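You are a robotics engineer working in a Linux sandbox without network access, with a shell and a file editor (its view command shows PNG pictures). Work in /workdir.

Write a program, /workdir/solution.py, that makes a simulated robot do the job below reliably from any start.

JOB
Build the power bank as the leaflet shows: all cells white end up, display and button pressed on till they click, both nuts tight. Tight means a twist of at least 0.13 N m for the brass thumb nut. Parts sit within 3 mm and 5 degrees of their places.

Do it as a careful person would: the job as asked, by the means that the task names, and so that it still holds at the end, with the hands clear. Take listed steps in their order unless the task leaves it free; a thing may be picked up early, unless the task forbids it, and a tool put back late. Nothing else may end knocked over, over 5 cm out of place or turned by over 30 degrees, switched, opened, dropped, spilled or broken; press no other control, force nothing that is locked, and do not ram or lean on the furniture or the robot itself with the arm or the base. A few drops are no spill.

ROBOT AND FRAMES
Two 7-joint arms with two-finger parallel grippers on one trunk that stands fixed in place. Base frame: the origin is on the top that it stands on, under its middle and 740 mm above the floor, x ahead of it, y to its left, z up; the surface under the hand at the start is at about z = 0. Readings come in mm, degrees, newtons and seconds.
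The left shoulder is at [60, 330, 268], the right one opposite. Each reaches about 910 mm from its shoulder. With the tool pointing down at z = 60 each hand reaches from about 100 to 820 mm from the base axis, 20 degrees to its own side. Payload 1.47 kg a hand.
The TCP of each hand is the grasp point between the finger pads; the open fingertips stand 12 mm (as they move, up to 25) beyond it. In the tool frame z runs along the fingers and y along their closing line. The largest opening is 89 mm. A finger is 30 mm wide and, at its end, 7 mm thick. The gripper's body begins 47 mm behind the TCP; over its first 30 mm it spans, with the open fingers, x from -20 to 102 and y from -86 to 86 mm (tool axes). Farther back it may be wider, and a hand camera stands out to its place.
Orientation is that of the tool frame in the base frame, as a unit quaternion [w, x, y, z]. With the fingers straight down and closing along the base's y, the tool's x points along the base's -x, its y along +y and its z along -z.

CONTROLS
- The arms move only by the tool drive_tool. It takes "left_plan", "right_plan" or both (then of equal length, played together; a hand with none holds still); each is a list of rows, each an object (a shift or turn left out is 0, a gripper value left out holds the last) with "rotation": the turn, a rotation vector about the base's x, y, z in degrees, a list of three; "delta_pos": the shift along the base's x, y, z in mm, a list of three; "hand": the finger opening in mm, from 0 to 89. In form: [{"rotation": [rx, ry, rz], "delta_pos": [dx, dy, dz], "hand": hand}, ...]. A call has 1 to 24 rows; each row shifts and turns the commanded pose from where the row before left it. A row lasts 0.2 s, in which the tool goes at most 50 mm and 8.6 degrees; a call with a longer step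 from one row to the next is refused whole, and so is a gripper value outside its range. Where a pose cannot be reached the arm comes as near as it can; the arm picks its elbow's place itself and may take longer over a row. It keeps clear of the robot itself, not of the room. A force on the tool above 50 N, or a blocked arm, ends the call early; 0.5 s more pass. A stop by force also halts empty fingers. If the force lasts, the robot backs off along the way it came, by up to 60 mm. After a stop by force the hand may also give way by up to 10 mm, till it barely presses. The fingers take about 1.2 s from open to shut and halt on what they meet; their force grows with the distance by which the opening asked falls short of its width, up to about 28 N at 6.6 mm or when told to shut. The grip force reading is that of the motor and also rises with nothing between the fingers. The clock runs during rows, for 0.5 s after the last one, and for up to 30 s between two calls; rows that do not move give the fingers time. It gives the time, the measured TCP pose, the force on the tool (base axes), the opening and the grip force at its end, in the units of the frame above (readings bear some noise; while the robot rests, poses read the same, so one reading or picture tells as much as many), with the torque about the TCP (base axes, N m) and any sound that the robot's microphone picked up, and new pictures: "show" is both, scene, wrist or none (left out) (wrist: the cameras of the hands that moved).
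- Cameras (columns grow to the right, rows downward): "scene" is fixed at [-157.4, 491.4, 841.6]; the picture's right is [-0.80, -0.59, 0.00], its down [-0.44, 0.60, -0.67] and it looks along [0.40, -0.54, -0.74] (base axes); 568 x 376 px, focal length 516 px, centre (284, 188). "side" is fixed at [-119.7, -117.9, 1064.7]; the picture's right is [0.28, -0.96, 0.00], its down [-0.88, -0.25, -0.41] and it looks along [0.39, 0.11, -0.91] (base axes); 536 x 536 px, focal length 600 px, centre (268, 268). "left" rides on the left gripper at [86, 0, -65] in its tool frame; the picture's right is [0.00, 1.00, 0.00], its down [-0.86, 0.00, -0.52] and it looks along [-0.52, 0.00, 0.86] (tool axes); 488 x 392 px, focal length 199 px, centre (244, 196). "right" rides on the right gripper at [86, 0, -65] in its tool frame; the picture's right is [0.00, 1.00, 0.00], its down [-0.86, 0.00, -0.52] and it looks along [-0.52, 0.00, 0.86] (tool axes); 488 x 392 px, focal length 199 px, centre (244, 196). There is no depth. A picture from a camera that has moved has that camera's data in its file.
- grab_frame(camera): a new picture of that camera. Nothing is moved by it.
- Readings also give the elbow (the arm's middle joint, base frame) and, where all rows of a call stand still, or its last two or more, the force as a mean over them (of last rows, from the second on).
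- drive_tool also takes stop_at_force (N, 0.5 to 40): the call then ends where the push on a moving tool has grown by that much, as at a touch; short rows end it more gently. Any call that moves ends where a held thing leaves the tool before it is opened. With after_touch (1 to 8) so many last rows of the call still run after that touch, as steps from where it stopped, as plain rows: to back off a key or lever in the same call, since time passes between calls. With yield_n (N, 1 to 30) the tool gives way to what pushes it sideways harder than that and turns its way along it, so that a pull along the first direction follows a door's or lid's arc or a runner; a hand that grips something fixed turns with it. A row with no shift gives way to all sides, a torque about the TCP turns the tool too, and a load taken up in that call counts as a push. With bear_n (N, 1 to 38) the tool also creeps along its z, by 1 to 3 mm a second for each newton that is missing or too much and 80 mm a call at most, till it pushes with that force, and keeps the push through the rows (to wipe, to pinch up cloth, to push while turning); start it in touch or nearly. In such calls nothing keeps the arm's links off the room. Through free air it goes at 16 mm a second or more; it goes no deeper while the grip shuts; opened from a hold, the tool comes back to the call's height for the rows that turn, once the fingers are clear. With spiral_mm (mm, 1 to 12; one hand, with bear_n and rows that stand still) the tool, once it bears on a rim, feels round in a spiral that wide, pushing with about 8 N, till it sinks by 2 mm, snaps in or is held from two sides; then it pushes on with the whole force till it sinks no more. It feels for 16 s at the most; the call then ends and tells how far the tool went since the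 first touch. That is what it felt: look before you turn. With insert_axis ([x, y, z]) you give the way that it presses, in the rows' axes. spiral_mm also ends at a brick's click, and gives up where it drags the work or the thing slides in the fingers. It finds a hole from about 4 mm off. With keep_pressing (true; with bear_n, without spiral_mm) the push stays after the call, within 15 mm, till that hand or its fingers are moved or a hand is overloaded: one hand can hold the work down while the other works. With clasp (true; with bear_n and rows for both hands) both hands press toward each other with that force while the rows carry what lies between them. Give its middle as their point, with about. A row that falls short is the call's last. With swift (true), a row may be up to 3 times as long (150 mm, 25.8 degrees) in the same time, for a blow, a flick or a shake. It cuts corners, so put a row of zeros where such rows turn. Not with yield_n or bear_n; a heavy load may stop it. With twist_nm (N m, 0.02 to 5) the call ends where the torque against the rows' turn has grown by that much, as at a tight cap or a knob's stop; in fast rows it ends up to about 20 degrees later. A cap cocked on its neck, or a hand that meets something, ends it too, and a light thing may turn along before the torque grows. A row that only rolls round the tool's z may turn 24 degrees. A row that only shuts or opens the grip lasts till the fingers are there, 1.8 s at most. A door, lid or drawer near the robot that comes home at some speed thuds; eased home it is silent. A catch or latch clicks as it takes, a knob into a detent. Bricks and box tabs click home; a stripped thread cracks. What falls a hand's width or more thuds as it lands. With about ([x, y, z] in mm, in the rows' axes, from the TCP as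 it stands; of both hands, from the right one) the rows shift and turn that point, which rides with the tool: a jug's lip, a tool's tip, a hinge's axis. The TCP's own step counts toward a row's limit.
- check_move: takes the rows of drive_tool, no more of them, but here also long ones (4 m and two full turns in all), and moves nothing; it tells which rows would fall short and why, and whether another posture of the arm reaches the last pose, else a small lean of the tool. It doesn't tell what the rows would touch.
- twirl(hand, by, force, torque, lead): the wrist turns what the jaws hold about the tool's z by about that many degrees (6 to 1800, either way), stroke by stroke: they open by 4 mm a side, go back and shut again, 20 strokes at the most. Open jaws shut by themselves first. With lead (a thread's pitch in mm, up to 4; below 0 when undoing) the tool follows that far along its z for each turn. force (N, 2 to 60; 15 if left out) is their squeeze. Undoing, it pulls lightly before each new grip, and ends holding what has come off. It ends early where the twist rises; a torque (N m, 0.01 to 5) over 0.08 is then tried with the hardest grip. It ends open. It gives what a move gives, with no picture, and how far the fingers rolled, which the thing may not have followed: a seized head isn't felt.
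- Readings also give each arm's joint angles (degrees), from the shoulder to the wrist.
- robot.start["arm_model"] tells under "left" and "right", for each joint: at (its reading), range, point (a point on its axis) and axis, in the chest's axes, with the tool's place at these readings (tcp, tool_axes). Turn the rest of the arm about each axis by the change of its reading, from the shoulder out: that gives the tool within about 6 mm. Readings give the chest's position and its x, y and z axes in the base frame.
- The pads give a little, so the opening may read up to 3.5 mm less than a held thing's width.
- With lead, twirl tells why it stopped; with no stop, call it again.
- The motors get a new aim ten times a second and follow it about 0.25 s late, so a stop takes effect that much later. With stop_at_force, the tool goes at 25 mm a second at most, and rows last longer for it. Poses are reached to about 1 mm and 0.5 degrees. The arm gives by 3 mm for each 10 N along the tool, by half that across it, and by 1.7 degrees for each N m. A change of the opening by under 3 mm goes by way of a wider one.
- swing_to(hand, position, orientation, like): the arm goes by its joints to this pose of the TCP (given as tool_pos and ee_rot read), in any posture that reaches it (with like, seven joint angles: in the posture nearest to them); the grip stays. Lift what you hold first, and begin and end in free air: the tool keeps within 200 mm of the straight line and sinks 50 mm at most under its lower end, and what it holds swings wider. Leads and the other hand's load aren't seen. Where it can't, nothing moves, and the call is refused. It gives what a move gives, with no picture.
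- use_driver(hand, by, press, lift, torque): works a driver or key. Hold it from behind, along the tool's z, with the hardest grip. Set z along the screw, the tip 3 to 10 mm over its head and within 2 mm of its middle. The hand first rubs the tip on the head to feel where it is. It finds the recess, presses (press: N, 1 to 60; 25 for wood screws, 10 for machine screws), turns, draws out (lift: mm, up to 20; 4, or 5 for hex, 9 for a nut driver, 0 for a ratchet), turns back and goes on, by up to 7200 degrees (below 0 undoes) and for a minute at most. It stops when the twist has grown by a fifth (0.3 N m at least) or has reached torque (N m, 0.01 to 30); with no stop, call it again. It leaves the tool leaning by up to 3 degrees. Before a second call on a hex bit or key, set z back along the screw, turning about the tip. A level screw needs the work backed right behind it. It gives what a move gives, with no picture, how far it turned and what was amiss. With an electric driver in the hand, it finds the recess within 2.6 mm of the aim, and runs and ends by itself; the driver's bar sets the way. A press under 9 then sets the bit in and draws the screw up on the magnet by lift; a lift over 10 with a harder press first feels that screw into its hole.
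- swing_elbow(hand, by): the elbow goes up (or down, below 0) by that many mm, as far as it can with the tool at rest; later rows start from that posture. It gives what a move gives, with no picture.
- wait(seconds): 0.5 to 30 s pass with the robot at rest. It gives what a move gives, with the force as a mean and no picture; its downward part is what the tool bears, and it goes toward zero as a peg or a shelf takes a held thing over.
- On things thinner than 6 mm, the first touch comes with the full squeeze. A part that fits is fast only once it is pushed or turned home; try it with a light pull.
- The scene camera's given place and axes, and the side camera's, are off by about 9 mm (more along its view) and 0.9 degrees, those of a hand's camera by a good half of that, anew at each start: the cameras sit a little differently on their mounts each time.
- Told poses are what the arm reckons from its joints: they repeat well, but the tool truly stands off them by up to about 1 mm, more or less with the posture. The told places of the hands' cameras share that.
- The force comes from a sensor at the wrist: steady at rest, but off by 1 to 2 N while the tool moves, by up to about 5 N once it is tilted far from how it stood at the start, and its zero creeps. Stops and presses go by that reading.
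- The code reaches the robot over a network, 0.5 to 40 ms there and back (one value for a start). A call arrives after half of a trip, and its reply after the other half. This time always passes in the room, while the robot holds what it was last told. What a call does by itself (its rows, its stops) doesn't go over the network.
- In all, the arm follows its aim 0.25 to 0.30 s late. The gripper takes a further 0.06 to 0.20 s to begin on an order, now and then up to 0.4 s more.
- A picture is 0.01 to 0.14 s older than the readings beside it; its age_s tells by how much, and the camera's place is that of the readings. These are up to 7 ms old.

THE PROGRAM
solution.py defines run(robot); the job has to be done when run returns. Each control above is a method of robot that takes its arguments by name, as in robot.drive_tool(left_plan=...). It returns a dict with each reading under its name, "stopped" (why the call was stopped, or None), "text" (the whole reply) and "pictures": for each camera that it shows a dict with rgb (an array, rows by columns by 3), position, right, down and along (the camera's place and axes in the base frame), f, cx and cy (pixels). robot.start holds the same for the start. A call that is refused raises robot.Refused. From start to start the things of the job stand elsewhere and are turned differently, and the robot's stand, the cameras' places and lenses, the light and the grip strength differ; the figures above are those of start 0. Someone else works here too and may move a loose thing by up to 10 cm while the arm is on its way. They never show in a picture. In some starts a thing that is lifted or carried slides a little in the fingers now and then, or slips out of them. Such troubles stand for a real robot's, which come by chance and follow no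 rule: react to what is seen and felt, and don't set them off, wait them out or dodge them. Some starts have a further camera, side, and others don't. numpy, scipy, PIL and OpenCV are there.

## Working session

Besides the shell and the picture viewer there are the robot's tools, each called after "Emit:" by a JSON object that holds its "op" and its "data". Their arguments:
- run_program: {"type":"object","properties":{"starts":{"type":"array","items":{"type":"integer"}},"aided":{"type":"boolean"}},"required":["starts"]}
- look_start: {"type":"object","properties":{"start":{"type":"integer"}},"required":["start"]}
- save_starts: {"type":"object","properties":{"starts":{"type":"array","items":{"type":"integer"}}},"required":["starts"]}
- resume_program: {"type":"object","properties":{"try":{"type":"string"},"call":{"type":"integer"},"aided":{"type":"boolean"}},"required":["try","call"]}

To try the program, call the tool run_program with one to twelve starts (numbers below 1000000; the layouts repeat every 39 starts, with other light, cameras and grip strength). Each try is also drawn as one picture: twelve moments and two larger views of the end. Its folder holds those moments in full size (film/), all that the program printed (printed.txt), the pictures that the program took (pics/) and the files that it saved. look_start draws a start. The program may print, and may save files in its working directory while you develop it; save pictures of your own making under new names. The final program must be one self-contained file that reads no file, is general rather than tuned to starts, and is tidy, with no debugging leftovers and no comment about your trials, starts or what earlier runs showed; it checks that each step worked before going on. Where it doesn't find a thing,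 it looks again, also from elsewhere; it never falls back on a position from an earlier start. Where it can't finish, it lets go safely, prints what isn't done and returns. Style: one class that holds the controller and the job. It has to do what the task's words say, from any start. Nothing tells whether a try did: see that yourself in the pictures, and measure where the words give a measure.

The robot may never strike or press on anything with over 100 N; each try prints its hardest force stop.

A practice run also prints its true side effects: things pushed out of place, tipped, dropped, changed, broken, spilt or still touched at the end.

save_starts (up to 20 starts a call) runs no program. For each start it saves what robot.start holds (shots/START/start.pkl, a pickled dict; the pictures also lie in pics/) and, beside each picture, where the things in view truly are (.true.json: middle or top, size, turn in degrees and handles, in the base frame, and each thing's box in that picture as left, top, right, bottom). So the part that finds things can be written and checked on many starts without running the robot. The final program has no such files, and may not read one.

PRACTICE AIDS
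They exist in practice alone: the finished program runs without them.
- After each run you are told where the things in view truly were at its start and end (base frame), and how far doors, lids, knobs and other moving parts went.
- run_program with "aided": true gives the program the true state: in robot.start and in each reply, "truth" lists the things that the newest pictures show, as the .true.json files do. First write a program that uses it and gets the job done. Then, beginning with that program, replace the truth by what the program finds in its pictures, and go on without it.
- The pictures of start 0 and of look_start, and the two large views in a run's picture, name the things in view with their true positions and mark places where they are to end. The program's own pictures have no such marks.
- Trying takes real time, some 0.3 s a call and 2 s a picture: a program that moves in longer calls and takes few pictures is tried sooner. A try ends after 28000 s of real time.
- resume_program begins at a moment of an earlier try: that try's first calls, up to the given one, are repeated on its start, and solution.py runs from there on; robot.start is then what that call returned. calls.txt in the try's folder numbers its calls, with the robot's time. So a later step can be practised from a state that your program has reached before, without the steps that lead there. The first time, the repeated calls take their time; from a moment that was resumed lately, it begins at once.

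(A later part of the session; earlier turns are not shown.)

```bash
cd /workdir && ls && wc -l src/*.py && cat build.sh && cat exp_run.py && cat dev.py
```

```text
__pycache__
build.sh
bundle0.py
bundle1.py
bundle2.py
calib0.pkl
carve.pkl
carve.py
carvev.py
cols.py
core.py
d1.txt
d2.txt
data.py
det1.py
det2.py
det3.py
dev.py
dev_load.py
dims.py
dry.py
ed.py
exp_a.py
exp_b.py
exp_collect.py
exp_lib.py
exp_run.py
exp_sp.py
exp_survey.py
exp_sw.py
fing.py
ih.py
kin0.py
lg.py
lib0.py
lib1.py
m1.py
models0.py
mv.py
nb.py
off.py
ortho.py
parts1.py
pics
poses1.pkl
post.py
runs
shots
slides.py
solution.py
sph.py
src
src_v1
src_v2
start0
t1.py
t2.py
t3.py
t4.py
t5.py
t6.py
t7.py
t8.py
tools.py
tries.py
v
vd.py
why.py
why2.py
  115 src/10_geometry.py
  131 src/20_robot.py
  155 src/30_edges.py
  140 src/35_parts.py
  229 src/40_finding.py
  285 src/50_motion.py
  193 src/60_seeing.py
  501 src/70_handling.py
 1749 total
#!/bin/bash
cd /workdir; cat src/*.py > core.py
if [ -n "$1" ]; then cat core.py dev.py "$@" > solution.py; else cp core.py solution.py; fi
python3 -m py_compile solution.py && wc -l solution.py; date
def run(robot):
    import traceback
    b=PowerBankBuilder(robot)
    try: b.build()
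    except Exception as e:
        tprint(traceback.format_exc()); _print('CRASH',repr(e)[:100])
    finally: _save(b); tprint('end',b.ncall,b.readings.get('time'),'cpu %.0f'%_time.process_time())
# ---- development only
import pickle as _pickle, time as _time, os as _os, glob as _glob
np.set_printoptions(suppress=True,precision=2,linewidth=170)
def _logged(cls):
    plain=cls.call
    def call(self,control,**a):
        if not hasattr(self,'log'): self.log=[]; self.ncall=0; self.tag=''
        self.ncall+=1
        j0=self.joints(a['hand']) if control=='swing_to' else None
        try: r=plain(self,control,**a)
        except self.robot.Refused as e:
            tprint('  REFUSED',self.ncall,control,str(e)[:60],np.round(a.get('like',0)))
            if control=='swing_to':
                with open('swings.txt','a') as f: _print(self.ncall,a['hand'],*np.r_[j0,a['like'],np.full(7,np.nan)].round(1),0,file=f)
            raise
        if control=='swing_to':
            with open('swings.txt','a') as f: _print(self.ncall,a['hand'],*np.r_[j0,a['like'],self.joints(a['hand'])].round(1),r['time']-self.readings.get('time',0),file=f)
        if control=='swing_to' and np.abs(self.joints(a['hand'])-a['like']).max()>15: tprint('  OFF',self.ncall,np.round(a['like']),self.joints(a['hand']).round())
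        if r.get('stopped') and 'by as much as was asked' not in r['stopped']: tprint('  STOP',self.ncall,control,r['stopped'])
        extra={k:v for k,v in r.items() if not k.startswith(HANDS+('stopped',)) and k not in('stops so far','every row is in reach','hardest press of base, trunk or arm so far','text','stopped','pictures','truth','time','taken','chest position','chest axes','head pan, tilt')}
        if extra: tprint('  extra',self.ncall,extra)
        if 'time' in r: self.readings['time']=r['time']
        for c,p in r.get('pictures',{}).items():
            self.log.append(dict(n=self.ncall,truth=r.get('truth'),load=self.loads.get(c) and (self.loads[c].kind.name,self.loads[c].in_hand),tag=self.tag,cam=c,mount=self.mounts.get(c),pic={k:v for k,v in p.items() if k!='rgb'},readings={k:v for k,v in self.readings.items() if k not in('pictures','text','truth','arm_model')}))
        self.last=r
        return r
    cls.call=call
_logged(PowerBankBuilder)
def _save(b): _pickle.dump(getattr(b,'log',[]),open('log.pkl','wb'))
_KINDS={k.name:k for k in PARTS+(RACK,TRAY)}
class _P(_pickle.Pickler):
    def persistent_id(self,o):
        if isinstance(o,SimpleNamespace) and hasattr(o,'edges') and _KINDS.get(getattr(o,'name',0)) is o: return o.name
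class _U(_pickle.Unpickler):
    def persistent_load(self,n): return _KINDS[n]
def _checkpoint(b,name=''):
    st={k:v for k,v in vars(b).items() if k not in('robot','log','last','overview','readings')}
    st['readings']={k:v for k,v in b.readings.items() if k not in('pictures','text','truth')}
    st['overview']=[SimpleNamespace(**{**vars(v),'image':v.image.astype(np.float16)}) for v in b.overview] if name=='survey' else None
    _P(open('state_%04d.pkl'%b.ncall,'wb')).dump(st); tprint('== checkpoint',name,'call',b.ncall,'t',b.readings.get('time'))
def _restore(robot,path,first=None):
    b=PowerBankBuilder.__new__(PowerBankBuilder); vars(b).update(_U(open(path,'rb')).load()); b.robot=robot; b.log=[]; b.parked={h:arm_state(b.arms[h],PARKED)[1][0] for h in HANDS}
    if b.overview is None: b.overview=_U(open(first,'rb')).load()['overview'] if first else []
    for v in b.overview: v.image=v.image.astype(np.float32)
    return b
def _p(T): return '(%.1f %.1f %.1f y%.1f t%.1f)'%(*T[:3,3],yaw_of(T),tilt_of(T))
def _d(A,B):
    d,r=step_between(np.eye(4),inverse(A)@B); return '[%.2f %.2f %.2f|%.2f %.2f %.2f]'%(*d,*r)
QUIET=set()
_print=print
def tprint(*a,**k):
    with open('trace.txt','a') as f: _print(*a,file=f,**k)
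def print(*a,**k):
    if _os.path.basename(_os.getcwd())!='workdir': tprint('!!',*a,**k)
    _print(*a,**k)
def trace(what,*a):
    out=[]
    if what in QUIET or _os.path.basename(_os.getcwd())=='workdir' and 'all' not in QUIET: return
    if what=='miss': tprint('(%.1f %.1f)'%tuple(a[0]),end=''); return
    if what in('refit','assembly','target','seated'):
        t,pose,s,n=a; out=[t.kind.name.split()[-1],_p(pose),_d(t.pose,pose),'%.2f/%.0f'%(s,n)]
    elif what=='found':
        t=a[0]; out=[t.kind.name,_p(t.pose),'%.2f %.2f'%(t.support,t.match)]
    elif what=='load':
        l,pose,s,n=a; out=[_d(l.in_hand,pose),'now',_d(DOWN,pose),'%.2f/%.0f'%(s,n)]
    else: out=[np.round(x,2) if isinstance(x,(float,np.ndarray)) else x for x in a]
    (_print if 'all' in QUIET else tprint)(' ',what,*out)
def _sync(b,n):
    b.readings.update({k:v for k,v in b.robot.start.items() if k.startswith(HANDS)}); b.aims={h:b.tool(h) for h in HANDS}; b.ncall=n
def _patch(cls):
    fit_part,assemble=cls.fit_part,cls.assemble
    def fp(self,kind):
        self.tag=kind.name.split()[-1]; tprint('---',kind.name,self.ncall,self.readings.get('time'),'cpu %.0f'%_time.process_time())
        r=fit_part(self,kind); _checkpoint(self,kind.name); return r
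    def asm(self):
        if not self.built: _checkpoint(self,'survey')
        return assemble(self)
    cls.fit_part,cls.assemble=fp,asm
_patch(PowerBankBuilder)
```

```bash
cd /workdir && cat src/10_geometry.py src/20_robot.py src/30_edges.py src/35_parts.py
```

```text
import cv2
import numpy as np
from scipy.spatial.transform import Rotation
from types import SimpleNamespace

# ----------------------------------------------------------------------------------------------
# Poses (4 x 4, mm and degrees) and solids
# ----------------------------------------------------------------------------------------------

HANDS = ("left", "right")
DOWN = np.diag([-1.0, 1.0, -1.0, 1.0])


def shift(x=0.0, y=0.0, z=0.0):
    pose = np.eye(4)
    pose[:3, 3] = x, y, z
    return pose


def turn(x=0.0, y=0.0, z=0.0):
    pose = np.eye(4)
    pose[:3, :3] = Rotation.from_rotvec([x, y, z], degrees=True).as_matrix()
    return pose


def inverse(pose):
    result = np.eye(4)
    result[:3, :3] = pose[:3, :3].T
    result[:3, 3] = -pose[:3, :3].T @ pose[:3, 3]
    return result


def apply(pose, points):
    """Points (n, 3) moved by one pose, or by each of a stack of poses."""
    return np.asarray(points) @ np.swapaxes(pose[..., :3, :3], -1, -2) + pose[..., None, :3, 3]


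def step_between(start, end):
    """Shift and rotation vector from one pose to another, in the axes that both are given in."""
    rotation = Rotation.from_matrix(end[:3, :3] @ start[:3, :3].T).as_rotvec(degrees=True)
    return end[:3, 3] - start[:3, 3], rotation


def stepped(pose, delta, rotation):
    result = turn(*rotation) @ pose
    result[:3, 3] = pose[:3, 3] + delta
    return result


def poses_between(start, end, mm, degrees):
    delta, rotation = step_between(start, end)
    count = max(1, int(np.ceil(max(np.linalg.norm(delta) / mm, np.linalg.norm(rotation) / degrees))))
    return [stepped(start, delta * k / count, rotation * k / count) for k in range(1, count + 1)]


def yaw_of(pose):
    return np.degrees(np.arctan2(pose[1, 0], pose[0, 0]))


def tilt_of(pose):
    return np.degrees(np.arccos(np.clip(abs(pose[2, 2]), 0, 1)))


def level(pose, z=None):
    """The upright pose at the same place and with the same yaw."""
    return shift(pose[0, 3], pose[1, 3], pose[2, 3] if z is None else z) @ turn(z=yaw_of(pose))


def distance(a, b):
    return float(np.linalg.norm(a[:3, 3] - b[:3, 3]))


def prism(length, width, bottom, top, radius=0.0, x=0.0, y=0.0):
    """An upright block with rounded corners; a cylinder if the radius is half its width."""
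    return SimpleNamespace(pose=shift(x, y, (bottom + top) / 2), radius=radius,
                           half=np.array([length, width, top - bottom]) / 2)


def cylinder(diameter, bottom, top, x=0.0, y=0.0):
    return prism(diameter, diameter, bottom, top, diameter / 2, x, y)


def placed(pose, solids):
    return [SimpleNamespace(pose=pose @ s.pose, radius=s.radius, half=s.half) for s in solids]


def depth_outside(solid, points):
    """Signed distance of points from a solid."""
    local = np.abs((points - solid.pose[:3, 3]) @ solid.pose[:3, :3]) - solid.half
    x, y, z = local[..., 0] + solid.radius, local[..., 1] + solid.radius, local[..., 2]
    flat = np.hypot(np.maximum(x, 0), np.maximum(y, 0)) + np.minimum(np.maximum(x, y), 0) - solid.radius
    return np.hypot(np.maximum(flat, 0), np.maximum(z, 0)) + np.minimum(np.maximum(flat, z), 0)


def gap_to(solids, centres, radii, limit=40.0):
    """Smallest gap, up to limit, between the solids and each set of balls (..., n, 3)."""
    gap = np.full(centres.shape[:-2], limit)
    low, high = centres.reshape(-1, 3).min(0), centres.reshape(-1, 3).max(0)
    for solid in solids:
        reach = np.abs(solid.pose[:3, :3]) @ solid.half + limit + np.max(radii)
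        if (solid.pose[:3, 3] + reach > low).all() and (solid.pose[:3, 3] - reach < high).all():
            gap = np.minimum(gap, (depth_outside(solid, centres) - radii).min(-1))
    return gap


def gap_between(centres, radii, others, other_radii):
    """Smallest gap between two sets of balls."""
    apart = np.linalg.norm(centres[..., :, None, :] - others[..., None, :, :], axis=-1)
    return (apart - radii[:, None] - other_radii).min((-1, -2))


def grid(*axes):
    return np.stack(np.meshgrid(*axes, indexing="ij"), -1).reshape(-1, len(axes)).astype(float)


# ----------------------------------------------------------------------------------------------
# The robot's shape and kinematics
# ----------------------------------------------------------------------------------------------

# Balls that cover the right arm with all joints at zero: link, centre from the arm's foot, radius.
ARM_BALLS = np.array([
    (1, 0, 0, 267, 52), (2, 0, 72, 267, 52), (2, 0, 72, 330, 50), (2, 0, 72, 390, 55), (2, 0, 0, 435, 48),
    (3, 5, 0, 480, 46), (3, 30, 0, 525, 48), (3, 52, 15, 561, 52),
    (4, 52, -72, 561, 62), (4, 15, -68, 600, 56), (4, -25, -62, 640, 56), (4, -25, -15, 675, 46),
    (4, -25, 0, 715, 44), (5, -25, 0, 750, 42), (5, -25, -35, 795, 42), (5, -25, -70, 845, 38),
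    (5, -25, -70, 903, 45), (6, -25, 5, 903, 48), (6, -65, 0, 903, 45), (6, -101, 0, 895, 52),
    (6, -101, 0, 950, 42), (7, -101, 0, 985, 44)], float)
ARM_LINKS, ARM_RADII = ARM_BALLS[:, 0].astype(int), ARM_BALLS[:, 4]
ARM_FOOT = [cylinder(130, 0, 14), cylinder(96, 0, 267), prism(60, 60, 0, 60, 10, x=-60)]
CAMERA_POST = [cylinder(100, 0, 70), prism(172, 76, 60, 150, 25, x=-20)] + placed(
    shift(-15, 0, 150) @ turn(y=-14), [cylinder(44, 0, 640), prism(150, 150, 590, 740, 20)])
NOMINAL_MOUNT = np.array([[0, -0.8559, -0.5172, 86], [1, 0, 0, 0], [0, -0.5172, 0.8559, -65], [0, 0, 0, 1.0]])
FINGER_HALF_WIDTH = 16.0


def tip_reach(opening):
    """How far the fingertips stand beyond the TCP; the fingers move on an arc."""
    return np.sqrt(55.0 ** 2 - ((opening - 17.0) / 2) ** 2) - 29.8


def gripper_balls(opening):
    """Balls (x, y, z, radius) that cover the gripper in the tool frame, finest at the fingertips."""
    inner, tip = opening / 2, tip_reach(opening)
    elbow = np.array([np.interp(opening, (10, 45, 89), v) for v in ((51, 67, 82), (-44, -53, -71))])
    knuckle = np.array([inner + 11, tip - 47])
    across = np.linspace(-15, 15, 6)
    half = [grid(across, (inner + 1, inner + 6), (tip - 1, tip - 7), [1]),
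            grid(across[[0, 2, 3, 5]], (inner + 2, inner + 10.5), (tip - 16, tip - 26, tip - 36), [2]),
            grid((-8, 8), [knuckle[0]], [knuckle[1]], [9]),
            [(0, *(knuckle + (elbow - knuckle) * s), 12.5) for s in (0.3, 0.55, 0.8, 1.0)],
            grid((-10, 10), (14, 40), [-60], [13]), grid([0], [26], (-80, -110, -140), [32]),
            grid((-47,), [7], (-95, -115), [13]), grid((90, 104), [6], (-78, -88), [12])]
    half = np.concatenate([np.asarray(part, float) for part in half])
    middle = [(0, 0, -125, 38), (0, 0, -155, 40), (45, 0, -114, 8), (62, 0, -104, 8), (77, 0, -95, 8)]
    return np.concatenate([half, half * (1, -1, 1, 1), middle])


def gripper_blinds(opening):
    """Blocks that stand for the gripper where it hides things from its own camera."""
    inner, tip = opening / 2 - 0.5, tip_reach(opening) - 2
    fingers = [block for side in (-1, 1) for block in (
        prism(32, 13, tip - 41, tip, y=side * (inner + 6.5)), prism(32, 60, -80, tip - 33, y=side * (inner + 33)))]
    return fingers + [prism(50, 110, -160, -47)]


def link_poses(points, axes, angles):
    """Displacement (n, 8, 4, 4) of each link for n sets of joint angles."""
    angles = np.radians(np.atleast_2d(angles))[..., None, None]
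    cross = np.cross(np.eye(3), axes[:, None])
    joints = np.tile(np.eye(4), (len(angles), 7, 1, 1))
    joints[..., :3, :3] += np.sin(angles) * cross + (1 - np.cos(angles)) * (cross @ cross)
    joints[..., :3, 3] = points - (joints[..., :3, :3] @ points[..., None])[..., 0]
    links = [np.broadcast_to(np.eye(4), joints[:, 0].shape)]
    for k in range(7):
        links.append(links[-1] @ joints[:, k])
    return np.stack(links, 1)


def arm_from(model, chest):
    """The arm's description, brought to the posture with all joints at zero."""
    axes = np.array(model["axis"]) / np.linalg.norm(model["axis"], axis=1)[:, None]
    points = np.array(model["point"]) + chest
    links = link_poses(points, axes, -np.array(model["at"]))[0]
    tool = shift(*(model["tcp"] + chest))
    tool[:3, :3] = Rotation.from_matrix(np.array(model["tool_axes"]).T).as_matrix()
    side = np.sign(axes[0, 2])
    foot = points[0] * (1, 1, 0)
    return SimpleNamespace(points=apply(links[1:], points[:, None])[:, 0], tool=links[7] @ tool,
                           axes=(links[1:, :3, :3] @ axes[..., None])[..., 0], side=side, foot=foot,
                           limits=np.array(model["range"]), balls=ARM_BALLS[:, 1:4] * (1, side, 1) + foot)


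def arm_state(arm, angles):
    """Tool poses and the centres of the arm's balls for sets of joint angles."""
    links = link_poses(arm.points, arm.axes, angles)
    return links[:, 7] @ arm.tool, apply(links[:, ARM_LINKS], arm.balls[:, None])[:, :, 0]


def solve_joints(arm, target, angles, rounds):
    """Moves each set of joint angles to the target by the least motion; tells which got there."""
    angles = np.array(angles, float).reshape(-1, 7)
    for _ in range(rounds + 1):
        links = link_poses(arm.points, arm.axes, angles)
        tool = links[:, 7] @ arm.tool
        axes = (links[:, 1:, :3, :3] @ arm.axes[..., None])[..., 0]
        lever = tool[:, None, :3, 3] - apply(links[:, 1:], arm.points[:, None])[:, :, 0]
        columns = np.concatenate([np.cross(axes, lever) / 300, axes], -1)
        rotation = Rotation.from_matrix(target[:3, :3] @ tool[:, :3, :3].transpose(0, 2, 1)).as_rotvec()
        error = np.c_[(target[:3, 3] - tool[:, :3, 3]) / 300, rotation]
        normal = columns.transpose(0, 2, 1) @ columns + 1e-4 * np.eye(6)
        change = (columns @ np.linalg.solve(normal, error[..., None]))[..., 0]
        angles += np.degrees(change / np.maximum(1, np.abs(change).max(1) / 0.5)[:, None])
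    return angles, np.linalg.norm(error, axis=1) < 2e-3


def postures_for(arm, target, near):
    """Distinct postures in which the arm reaches the target, the elbow swung to various sides."""
    offset = target[:3, 3] - 200 * target[:3, 2] - arm.foot
    heading = np.degrees(np.arctan2(offset[1] * arm.side, offset[0]))
    seeds = [(heading - swivel * share, lean, swivel, 120, 0, 70, 0)
             for swivel, share in ((0, 0), (25, 0), (-25, 0), (45, 0.6), (-45, 0.6), (90, 0.6), (-90, 0.6))
             for lean in (-25, 30)]
    if np.hypot(*offset[:2]) < 330:
        seeds += [(heading - swivel, 10, swivel, 150, flip, -20, 0)
                  for swivel in (0, 70, -70) for flip in (150, -150, 100, -100)]
    seeds = np.array(seeds + [near], float)
    tools = arm_state(arm, seeds)[0][:, :3]
    roll = np.arctan2(tools[..., 1] @ target[:3, 0], tools[..., 0] @ target[:3, 0])
    seeds[:, 6] += np.degrees(roll) * arm.side
    angles, reached = solve_joints(arm, target, seeds, 14)
    angles[:, ::2] = (angles[:, ::2] + 180) % 360 - 180
    distinct = []
    for posture in angles[reached & (joint_room(arm, angles) > 3)]:
        if all(np.abs(posture - other).max() > 8 for other in distinct):
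            distinct.append(posture)
    return np.array(distinct).reshape(-1, 7)


def joint_room(arm, angles):
    return np.minimum(angles - arm.limits[:, 0], arm.limits[:, 1] - angles).min(-1)


def joint_line(start, end, degrees=3.0):
    return np.linspace(start, end, 2 + int(np.abs(end - start).max() / degrees))


# ----------------------------------------------------------------------------------------------
# Fitting a model's edges to pictures
# ----------------------------------------------------------------------------------------------

EDGE = np.dtype([("point", float, 3), ("span", float, 3), ("face", float, 3), ("wall", float, 3),
                 ("flat", bool), ("shade", float)])
EDGE_STEP = 2.5


def edges_of(solid, style="outline", shade=0):
    """Short pieces of a solid's edges: of its "outline", of a "cutout", or of its top as a flat "mark".

    shade is 1 where the inside is lighter than the outside, -1 where it is darker, else 0."""
    (length, width, height), radius = solid.half, solid.radius
    facets = 1 if radius == 0 else 3 if radius < min(length, width) else 6
    angles = np.radians(np.linspace(0, 90, facets + 1) + 90 * np.arange(4)[:, None])
    middles = np.array([(1, 1), (-1, 1), (-1, -1), (1, -1)]) * (length - radius, width - radius)
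    corners = (middles[:, None] + radius * np.stack([np.cos(angles), np.sin(angles)], -1)).reshape(-1, 2)
    corners = np.c_[corners, np.zeros(len(corners))]
    corners = corners[np.linalg.norm(np.roll(corners, -1, 0) - corners, axis=1) > 1e-6]
    sides, up = np.roll(corners, -1, 0) - corners, np.array([0, 0, 1.0])
    walls = np.cross(sides, up) / np.linalg.norm(sides, axis=1)[:, None] * (-1 if style == "cutout" else 1)
    lines = []
    for corner, side, wall, last_wall in zip(corners, sides, walls, np.roll(walls, 1, 0)):
        lines.append((corner + height * up, side, up, wall))
        if style != "mark":
            lines.append((corner - height * up, side, -up, wall))
        if style == "outline":
            lines.append((corner - height * up, 2 * height * up, last_wall, wall))
    pieces = []
    for start, span, face, wall in lines:
        count = int(np.ceil(np.linalg.norm(span) / EDGE_STEP))
        pieces += [(start + span * (k + 0.5) / count, span / count, face, wall, style == "mark", shade)
                   for k in range(count)]
    return placed_edges(solid.pose, np.array(pieces, EDGE))


def placed_edges(pose, edges):
    edges = edges.copy()
    edges["point"] = apply(pose, edges["point"])
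    for name in ("span", "face", "wall"):
        edges[name] = edges[name] @ pose[:3, :3].T
    return edges


def view_of(picture, pose, blinds=()):
    """A picture with its camera's pose, and the solids close to the camera that hide things from it."""
    image = cv2.GaussianBlur((picture["rgb"].astype(np.float32) / 255) ** 2.2, (0, 0), 0.6)
    return SimpleNamespace(image=image, pose=pose, focus=picture["f"], blinds=list(blinds),
                           centre=np.array([picture["cx"], picture["cy"]]) - 0.5)


def project(view, points):
    """The pixels of points, and whether they lie within the picture."""
    seen = (points - view.pose[:3, 3]) @ view.pose[:3, :3]
    pixels = view.centre + view.focus * seen[..., :2] / np.maximum(seen[..., 2:], 1)
    inside = (pixels > 2).all(-1) & (pixels < np.array(view.image.shape[1::-1]) - 3).all(-1)
    return pixels, inside & (seen[..., 2] > 20)


def hidden(eye, points, solids):
    """Which points the solids, taken as boxes, hide from the eye."""
    result = np.zeros(points.shape[:-1], bool)
    for solid in solids:
        start = (eye - solid.pose[:3, 3]) @ solid.pose[:3, :3]
        way = (points - eye) @ solid.pose[:3, :3] + 1e-9
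        half = solid.half - np.array([0.2, 0.2, 0]) * solid.radius
        first, second = (-half - start) / way, (half - start) / way
        enter, leave = np.minimum(first, second).max(-1), np.maximum(first, second).min(-1)
        result |= (enter < leave) & (leave > 0) & (enter < 0.99)
    return result


def sample(image, pixels):
    return cv2.remap(image, pixels.astype(np.float32), None, cv2.INTER_CUBIC, borderMode=cv2.BORDER_REPLICATE)


def look_across(edges, pose, view, reach, blinds=()):
    """Looks across each visible edge piece, reach pixels to either side, at every half pixel.

    Gives how far each piece moves in the picture per mm and degree of the part, its weight, and the
    strength of the picture's edges along that line."""
    local = inverse(pose) @ view.pose
    rays = local[:3, 3] - edges["point"]
    facing, walled = (edges["face"] * rays).sum(1) > 0, (edges["wall"] * rays).sum(1) > 0
    points = apply(pose, edges["point"])
    pixels, inside = project(view, points)
    keep = inside & np.where(edges["flat"], facing, facing != walled)
    keep[keep] = ~hidden(view.pose[:3, 3], points[keep], view.blinds + list(blinds))
    edges, rays, pixels = edges[keep], rays[keep], pixels[keep]
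    if not len(edges):
        return np.zeros((0, 6)), np.zeros(0), np.zeros((0, 4 * reach + 1))
    planes = np.cross(rays, edges["span"])
    planes *= np.sign((planes * (edges["wall"] + edges["face"] * ~edges["flat"][:, None])).sum(1))[:, None]
    normals, depths = planes @ local[:3, :2], -rays @ local[:3, 2]
    sizes = np.linalg.norm(normals, axis=1) + 1e-9
    normals /= sizes[:, None]
    gains = planes * (view.focus / depths / sizes)[:, None]
    motion = np.c_[gains, np.radians(np.cross(edges["point"], gains))]
    weights = np.minimum(1, view.focus * sizes / depths ** 2 / 2)
    line = pixels[:, None] + normals[:, None] * np.arange(-reach - 0.5, reach + 1, 0.5)[:, None]
    aside = 0.6 * weights[:, None, None] * normals[:, None, ::-1] * (1, -1)
    colours = (sample(view.image, line + aside) + sample(view.image, line - aside)) / 2
    change = colours[:, :-2] - colours[:, 2:]
    strength = np.linalg.norm(change, axis=2) * (change.sum(2) * edges["shade"][:, None] >= 0)
    brightness = cv2.dilate(np.linalg.norm(colours, axis=2), np.ones((1, 13)))[:, 1:-1]
    return motion, weights, strength / (brightness + 0.015)


def nearest_edges(strength, tolerance):
    """For each line the offset of its best edge near the middle, and how far that can be trusted."""
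    before, here, after = strength[:, :-2], strength[:, 1:-1], strength[:, 2:]
    peaks = (here >= before) & (here > after)
    offsets = (np.arange(here.shape[1]) - here.shape[1] // 2
               + (before - after) / np.minimum(2 * (before + after - 2 * here), -1e-6)) / 2
    trust = peaks * here ** 2 / (here ** 2 + 0.07 ** 2) / (1 + (offsets / tolerance) ** 2) ** 2
    best = np.arange(len(trust)), trust.argmax(1)
    return np.where(peaks[best], offsets[best], 0), trust[best]


def nudged(pose, offset):
    return pose @ shift(*offset[:3]) @ turn(*offset[3:])


def fit(edges, pose, views, spread, blinds=()):
    """Fits the edges to the views; spread tells how far the pose may be off (mm and degrees, own axes).

    Gives the pose, the share of the edges that the pictures bear out, and how much of them is in view."""
    def measured(offset, reach):
        found = [look_across(edges, nudged(pose, offset), view, reach, blinds) for view in views]
        return [np.concatenate(part) for part in zip(*found)]

    spread, reach = np.array(spread, float), 20
    motion, weights, strength = measured(np.zeros(6), reach)
    if weights.sum() < 4:
        return pose, 0.0, 0.0
    some = np.linspace(0, len(weights) - 1, min(len(weights), 300)).astype(int)
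    merit = (strength ** 2 / (strength ** 2 + 0.1 ** 2) * weights[:, None])[some]
    random, parents = np.random.default_rng(0), np.zeros((1, 6))
    for scale, blur in ((1.0, 2.0), (0.4, 1.5), (0.2, 1.0), (0.1, 0.5)):
        trials = np.repeat(parents, 800 // len(parents), 0) + random.normal(size=(800, 6)) * spread * scale
        trials = np.r_[parents, trials]
        columns = np.clip(np.rint(2 * (trials @ motion[some].T + reach)), 0, 4 * reach).astype(int)
        scores = cv2.GaussianBlur(merit, (9, 1), blur)[np.arange(len(some)), columns].sum(1) / weights[some].sum()
        parents = trials[np.argsort(0.004 * ((trials / spread) ** 2).sum(1) - scores)[:16]]
    offset = parents[0]
    for tolerance in (1.5, 1.2, 1.0, 0.8, 0.8):
        motion, weights, strength = measured(offset, 3)
        misses, trust = nearest_edges(strength, tolerance)
        weighted = motion.T * weights * trust
        offset = offset + np.linalg.solve(weighted @ motion + np.diag(spread ** -2),
                                          weighted @ misses - offset / spread ** 2)
    return nudged(pose, offset), (weights * trust).sum() / max(weights.sum(), 4), weights.sum()


# ----------------------------------------------------------------------------------------------
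# The parts. Each one's origin is the middle of its underside, with x along its length.
# ----------------------------------------------------------------------------------------------

RODS = (-47.5, 47.5)
ROD_TOP = 108.0
BORES = grid((-31.5, -10.5, 10.5, 31.5), (-10.5, 10.5))
SLANTS = {0: 0, 20: 1.5, 35: 2.5, -25: 3, -35: 3.5, 42: 5, -42: 5}  # Degrees about the closing line, and their costs.
UNSEEN, OTHER, BLUE, NAVY, PURPLE, RED, ORANGE, BRASS, GREEN, BROWN, WHITE, DARK = range(12)
SOLID_COLOURS = [OTHER, NAVY, PURPLE, RED, ORANGE, BRASS, GREEN, WHITE, DARK]


def mark(length, width, z, radius=0.0, x=0.0, y=0.0, shade=0):
    return edges_of(prism(length, width, z, z, radius, x, y), "mark", shade)


def spot(diameter, z, x=0.0, y=0.0, shade=-1):
    return mark(diameter, diameter, z, diameter / 2, x, y, shade)


def kind_of(name, colour, count, body, features, extras=(), shade=0, turns=2, leans=False):
    """turns is the number of ways round that look alike (0 if round); leans: it may lie aslant on a stand."""
    length, width, height = 2 * body.half[0], 2 * body.half[1], body.pose[2, 3] + body.half[2]
    return SimpleNamespace(name=name, colour=colour, count=count, length=length, width=width, height=height,
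                           radius=body.radius, solids=[body, *extras], turns=turns, leans=leans,
                           edges=np.concatenate([edges_of(body, shade=shade), *features]))


def walls(top):
    return ([prism(114, 2.7, 0, top, y=y) for y in (-24.65, 24.65)]
            + [prism(2.7, 52, 0, top, x=x) for x in (-55.65, 55.65)])


def strips_and_holes(z):
    return [mark(76, 8, z + 0.25, y=y) for y in (-10.5, 10.5)] + [spot(4.9, z, x) for x in RODS]


BASE = kind_of("base", DARK, 1, prism(114, 52, 0, 12, 4),
               [mark(108.5, 46.5, 12, 2, shade=-1)] + [edges_of(cylinder(3.9, 14, ROD_TOP, x)) for x in RODS],
               [cylinder(4, 0, ROD_TOP, x) for x in RODS], shade=-1)
PLATE = kind_of("contact plate", GREEN, 1, prism(107, 45, 0, 5.1, 2.5), strips_and_holes(5.1), leans=True)
HOLDER = kind_of("cell holder", DARK, 1, prism(107, 45, 0, 24, 2.5),
                 [spot(19, 24, x, y) for x, y in BORES] + [spot(4.8, 24, x) for x in RODS], shade=-1)
CELL = kind_of("cell", PURPLE, 8, cylinder(18.1, 0.7, 64.2), [spot(13.7, 65, shade=1)], turns=0)
CAP = kind_of("cell cap", ORANGE, 1, prism(107, 45, 0, 14, 2.5), strips_and_holes(14))
SPACER = kind_of("spacer", WHITE, 2, cylinder(12, 0, 10), [spot(12, 10, shade=1), spot(5, 10)], turns=0)
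BOARD = kind_of("control board", NAVY, 1, prism(106, 43, 0, 2, 3),
                [spot(5, 2, x, shade=0) for x in RODS] + [mark(14, 6.5, 14, 0, -28, y, 1) for y in (-9, 9)]
                + [mark(14, 5, 8.4, x=6, shade=1), mark(20, 16, 4.8, x=6), mark(7, 7, 4.3, x=30, shade=1),
                   mark(9, 9, 5.2, 0, 27, 14)],
                [prism(14, 24.5, 2, 14, x=-28), prism(4, 9, 2, 14, x=-14), prism(20, 16, 2, 4.8, x=6),
                 prism(14, 5, 2, 8.4, x=6), prism(7, 7, 2, 9, x=30), prism(9, 9, 2, 5.2, 0, 27, 14)],
                turns=1, leans=True)
BUTTON = kind_of("button", RED, 1, cylinder(11.2, 0, 11.2), [spot(11, 11.2, shade=0)], turns=0)
DISPLAY = kind_of("display", WHITE, 1, prism(26.3, 20.2, 0, 9.7, 0.5),
                  [mark(26.4, 20.4, 9.7, shade=1), mark(22.5, 16.5, 9.7, shade=-1)])
CASE = kind_of("case", WHITE, 1, prism(114, 52, 0, 80, 4),
               [mark(114, 52, 80, 4, shade=1), mark(108.5, 46.4, 80, 2, shade=-1)])
LID = kind_of("lid", DARK, 1, prism(114, 52, 0, 8, 4),
              [spot(4.8, 8, x) for x in RODS] + [mark(15, 7.6, 8, 2, -28, y) for y in (-9, 9)]
              + [mark(28, 22, 8, 2, 6), spot(13.9, 8, 30, shade=0), mark(5, 10.6, 8, 2.4, -14, shade=-1)],
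              turns=1, leans=True)
NUT = kind_of("thumb nut", BRASS, 2, cylinder(18, 0, 9.9), [spot(18, 9.8, shade=0), spot(5, 9.5)], turns=0)
RACK = kind_of("rack", BROWN, 1, prism(190, 90, 0, 16, 2), [mark(190, 90, 16, 2)])
TRAY = kind_of("tray", BRASS, 1, prism(110, 90, 0, 20, 10), [])
PARTS = (BASE, PLATE, HOLDER, CELL, CAP, SPACER, BOARD, BUTTON, DISPLAY, CASE, LID, NUT)


def load_balls(kind, in_hand):
    """Balls that cover a held thing, in the tool frame."""
    balls = []
    for solid in placed(in_hand, kind.solids):
        inner = np.maximum(solid.half - 4, 0)
        balls += list(apply(solid.pose, grid(*(np.linspace(-h, h, 1 + int(np.ceil(h / 14))) for h in inner))))
    return np.c_[balls, np.full(len(balls), 5.5)]


def held_by(kind, hold, tips, offsets=(0,), drop=0):
    """The width between the fingers, their tips' height on the part, and the places along it to hold it at.

    drop is how far above its seat the part may be let go if the fingers cannot follow it all the way."""
    vars(kind).update(hold=hold, tips=tips, offsets=offsets, drop=drop)


def goes_to(kind, seats, entry, guide):
    """The part's seats on the base, the height at which it begins to fit tightly, and the part it fits there."""
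    vars(kind).update(seats=[shift(*seat) for seat in seats], entry=entry, guide=guide)


BASE.solids[:1] = [prism(114, 52, 0, 3, 4)] + walls(12)
CASE.solids[:1] = walls(80)
ALONG = (0, 14, -14, 27, -27, 38, -38)
held_by(BASE, 52, 4, (-16, 16, 0))
held_by(PLATE, 45, 0.5, ALONG, drop=17)
held_by(HOLDER, 45, 9, ALONG)
held_by(CELL, 18.2, 52, drop=16)
held_by(CAP, 45, 2, ALONG)
held_by(SPACER, 12, 2)
held_by(BOARD, 24.5, 4, (-28,))
held_by(BUTTON, 11.2, 4)
held_by(DISPLAY, 20.2, 2.5, (0, 5, -5))
held_by(CASE, 52, 55, ALONG)
held_by(LID, 52, 1, ALONG)
held_by(NUT, 18, 3.5)
goes_to(PLATE, [(0, 0, 3)], ROD_TOP, BASE)
goes_to(HOLDER, [(0, 0, 8)], ROD_TOP, BASE)
goes_to(CELL, [(x, y, 8) for x, y in BORES], 32, HOLDER)
goes_to(CAP, [(0, 0, 61)], ROD_TOP, BASE)
goes_to(SPACER, [(x, 0, 75) for x in RODS], ROD_TOP, BASE)
goes_to(BOARD, [(0, 0, 85)], ROD_TOP, BASE)
goes_to(BUTTON, [(30, 0, 89.3)], 95, BOARD)
goes_to(DISPLAY, [(6, 0, 89.6)], 95, BOARD)
goes_to(CASE, [(0, 0, 12)], 88, CAP)
goes_to(LID, [(0, 0, 92)], ROD_TOP, CASE)
goes_to(NUT, [(x, 0, 100) for x in RODS], ROD_TOP, LID)
BOARD.seats.append(BOARD.seats[0] @ turn(z=180))


def ways_round(kind):
    """The turns about its own upright axis that leave a part looking the same."""
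    return [turn(z=yaw) for yaw in np.arange(0, 360, 360 / (kind.turns or 24))]


def grips_on(kind, slanting):
    """Tool poses in the part's frame, each with a cost, the best first.

    A slanting hand holds with the lower corner of its fingers; it gets to places that an upright one cannot."""
    slants = SLANTS if slanting and not kind.leans else {0: 0}
    return sorted(((cost + abs(x - kind.offsets[0]) / 9,
                    shift(x, 0, kind.tips + abs(slant) / 20) @ turn(z=yaw) @ DOWN @ turn(y=slant)
                    @ shift(10 * np.sign(slant), 0, -tip_reach(kind.hold)))
                   for slant, cost in slants.items() for x in kind.offsets
                   for yaw in ((0, 180) if kind.turns == 1 else (0,))), key=lambda grip: grip[0])


def above(tool, hanging=0.0):
    """The pose over the given one at which the fingers, and what hangs from them, pass over everything."""
    return shift(z=max(0, CLEAR_HEIGHT + 26 + max(hanging, 0) - tool[2, 3])) @ tool
```

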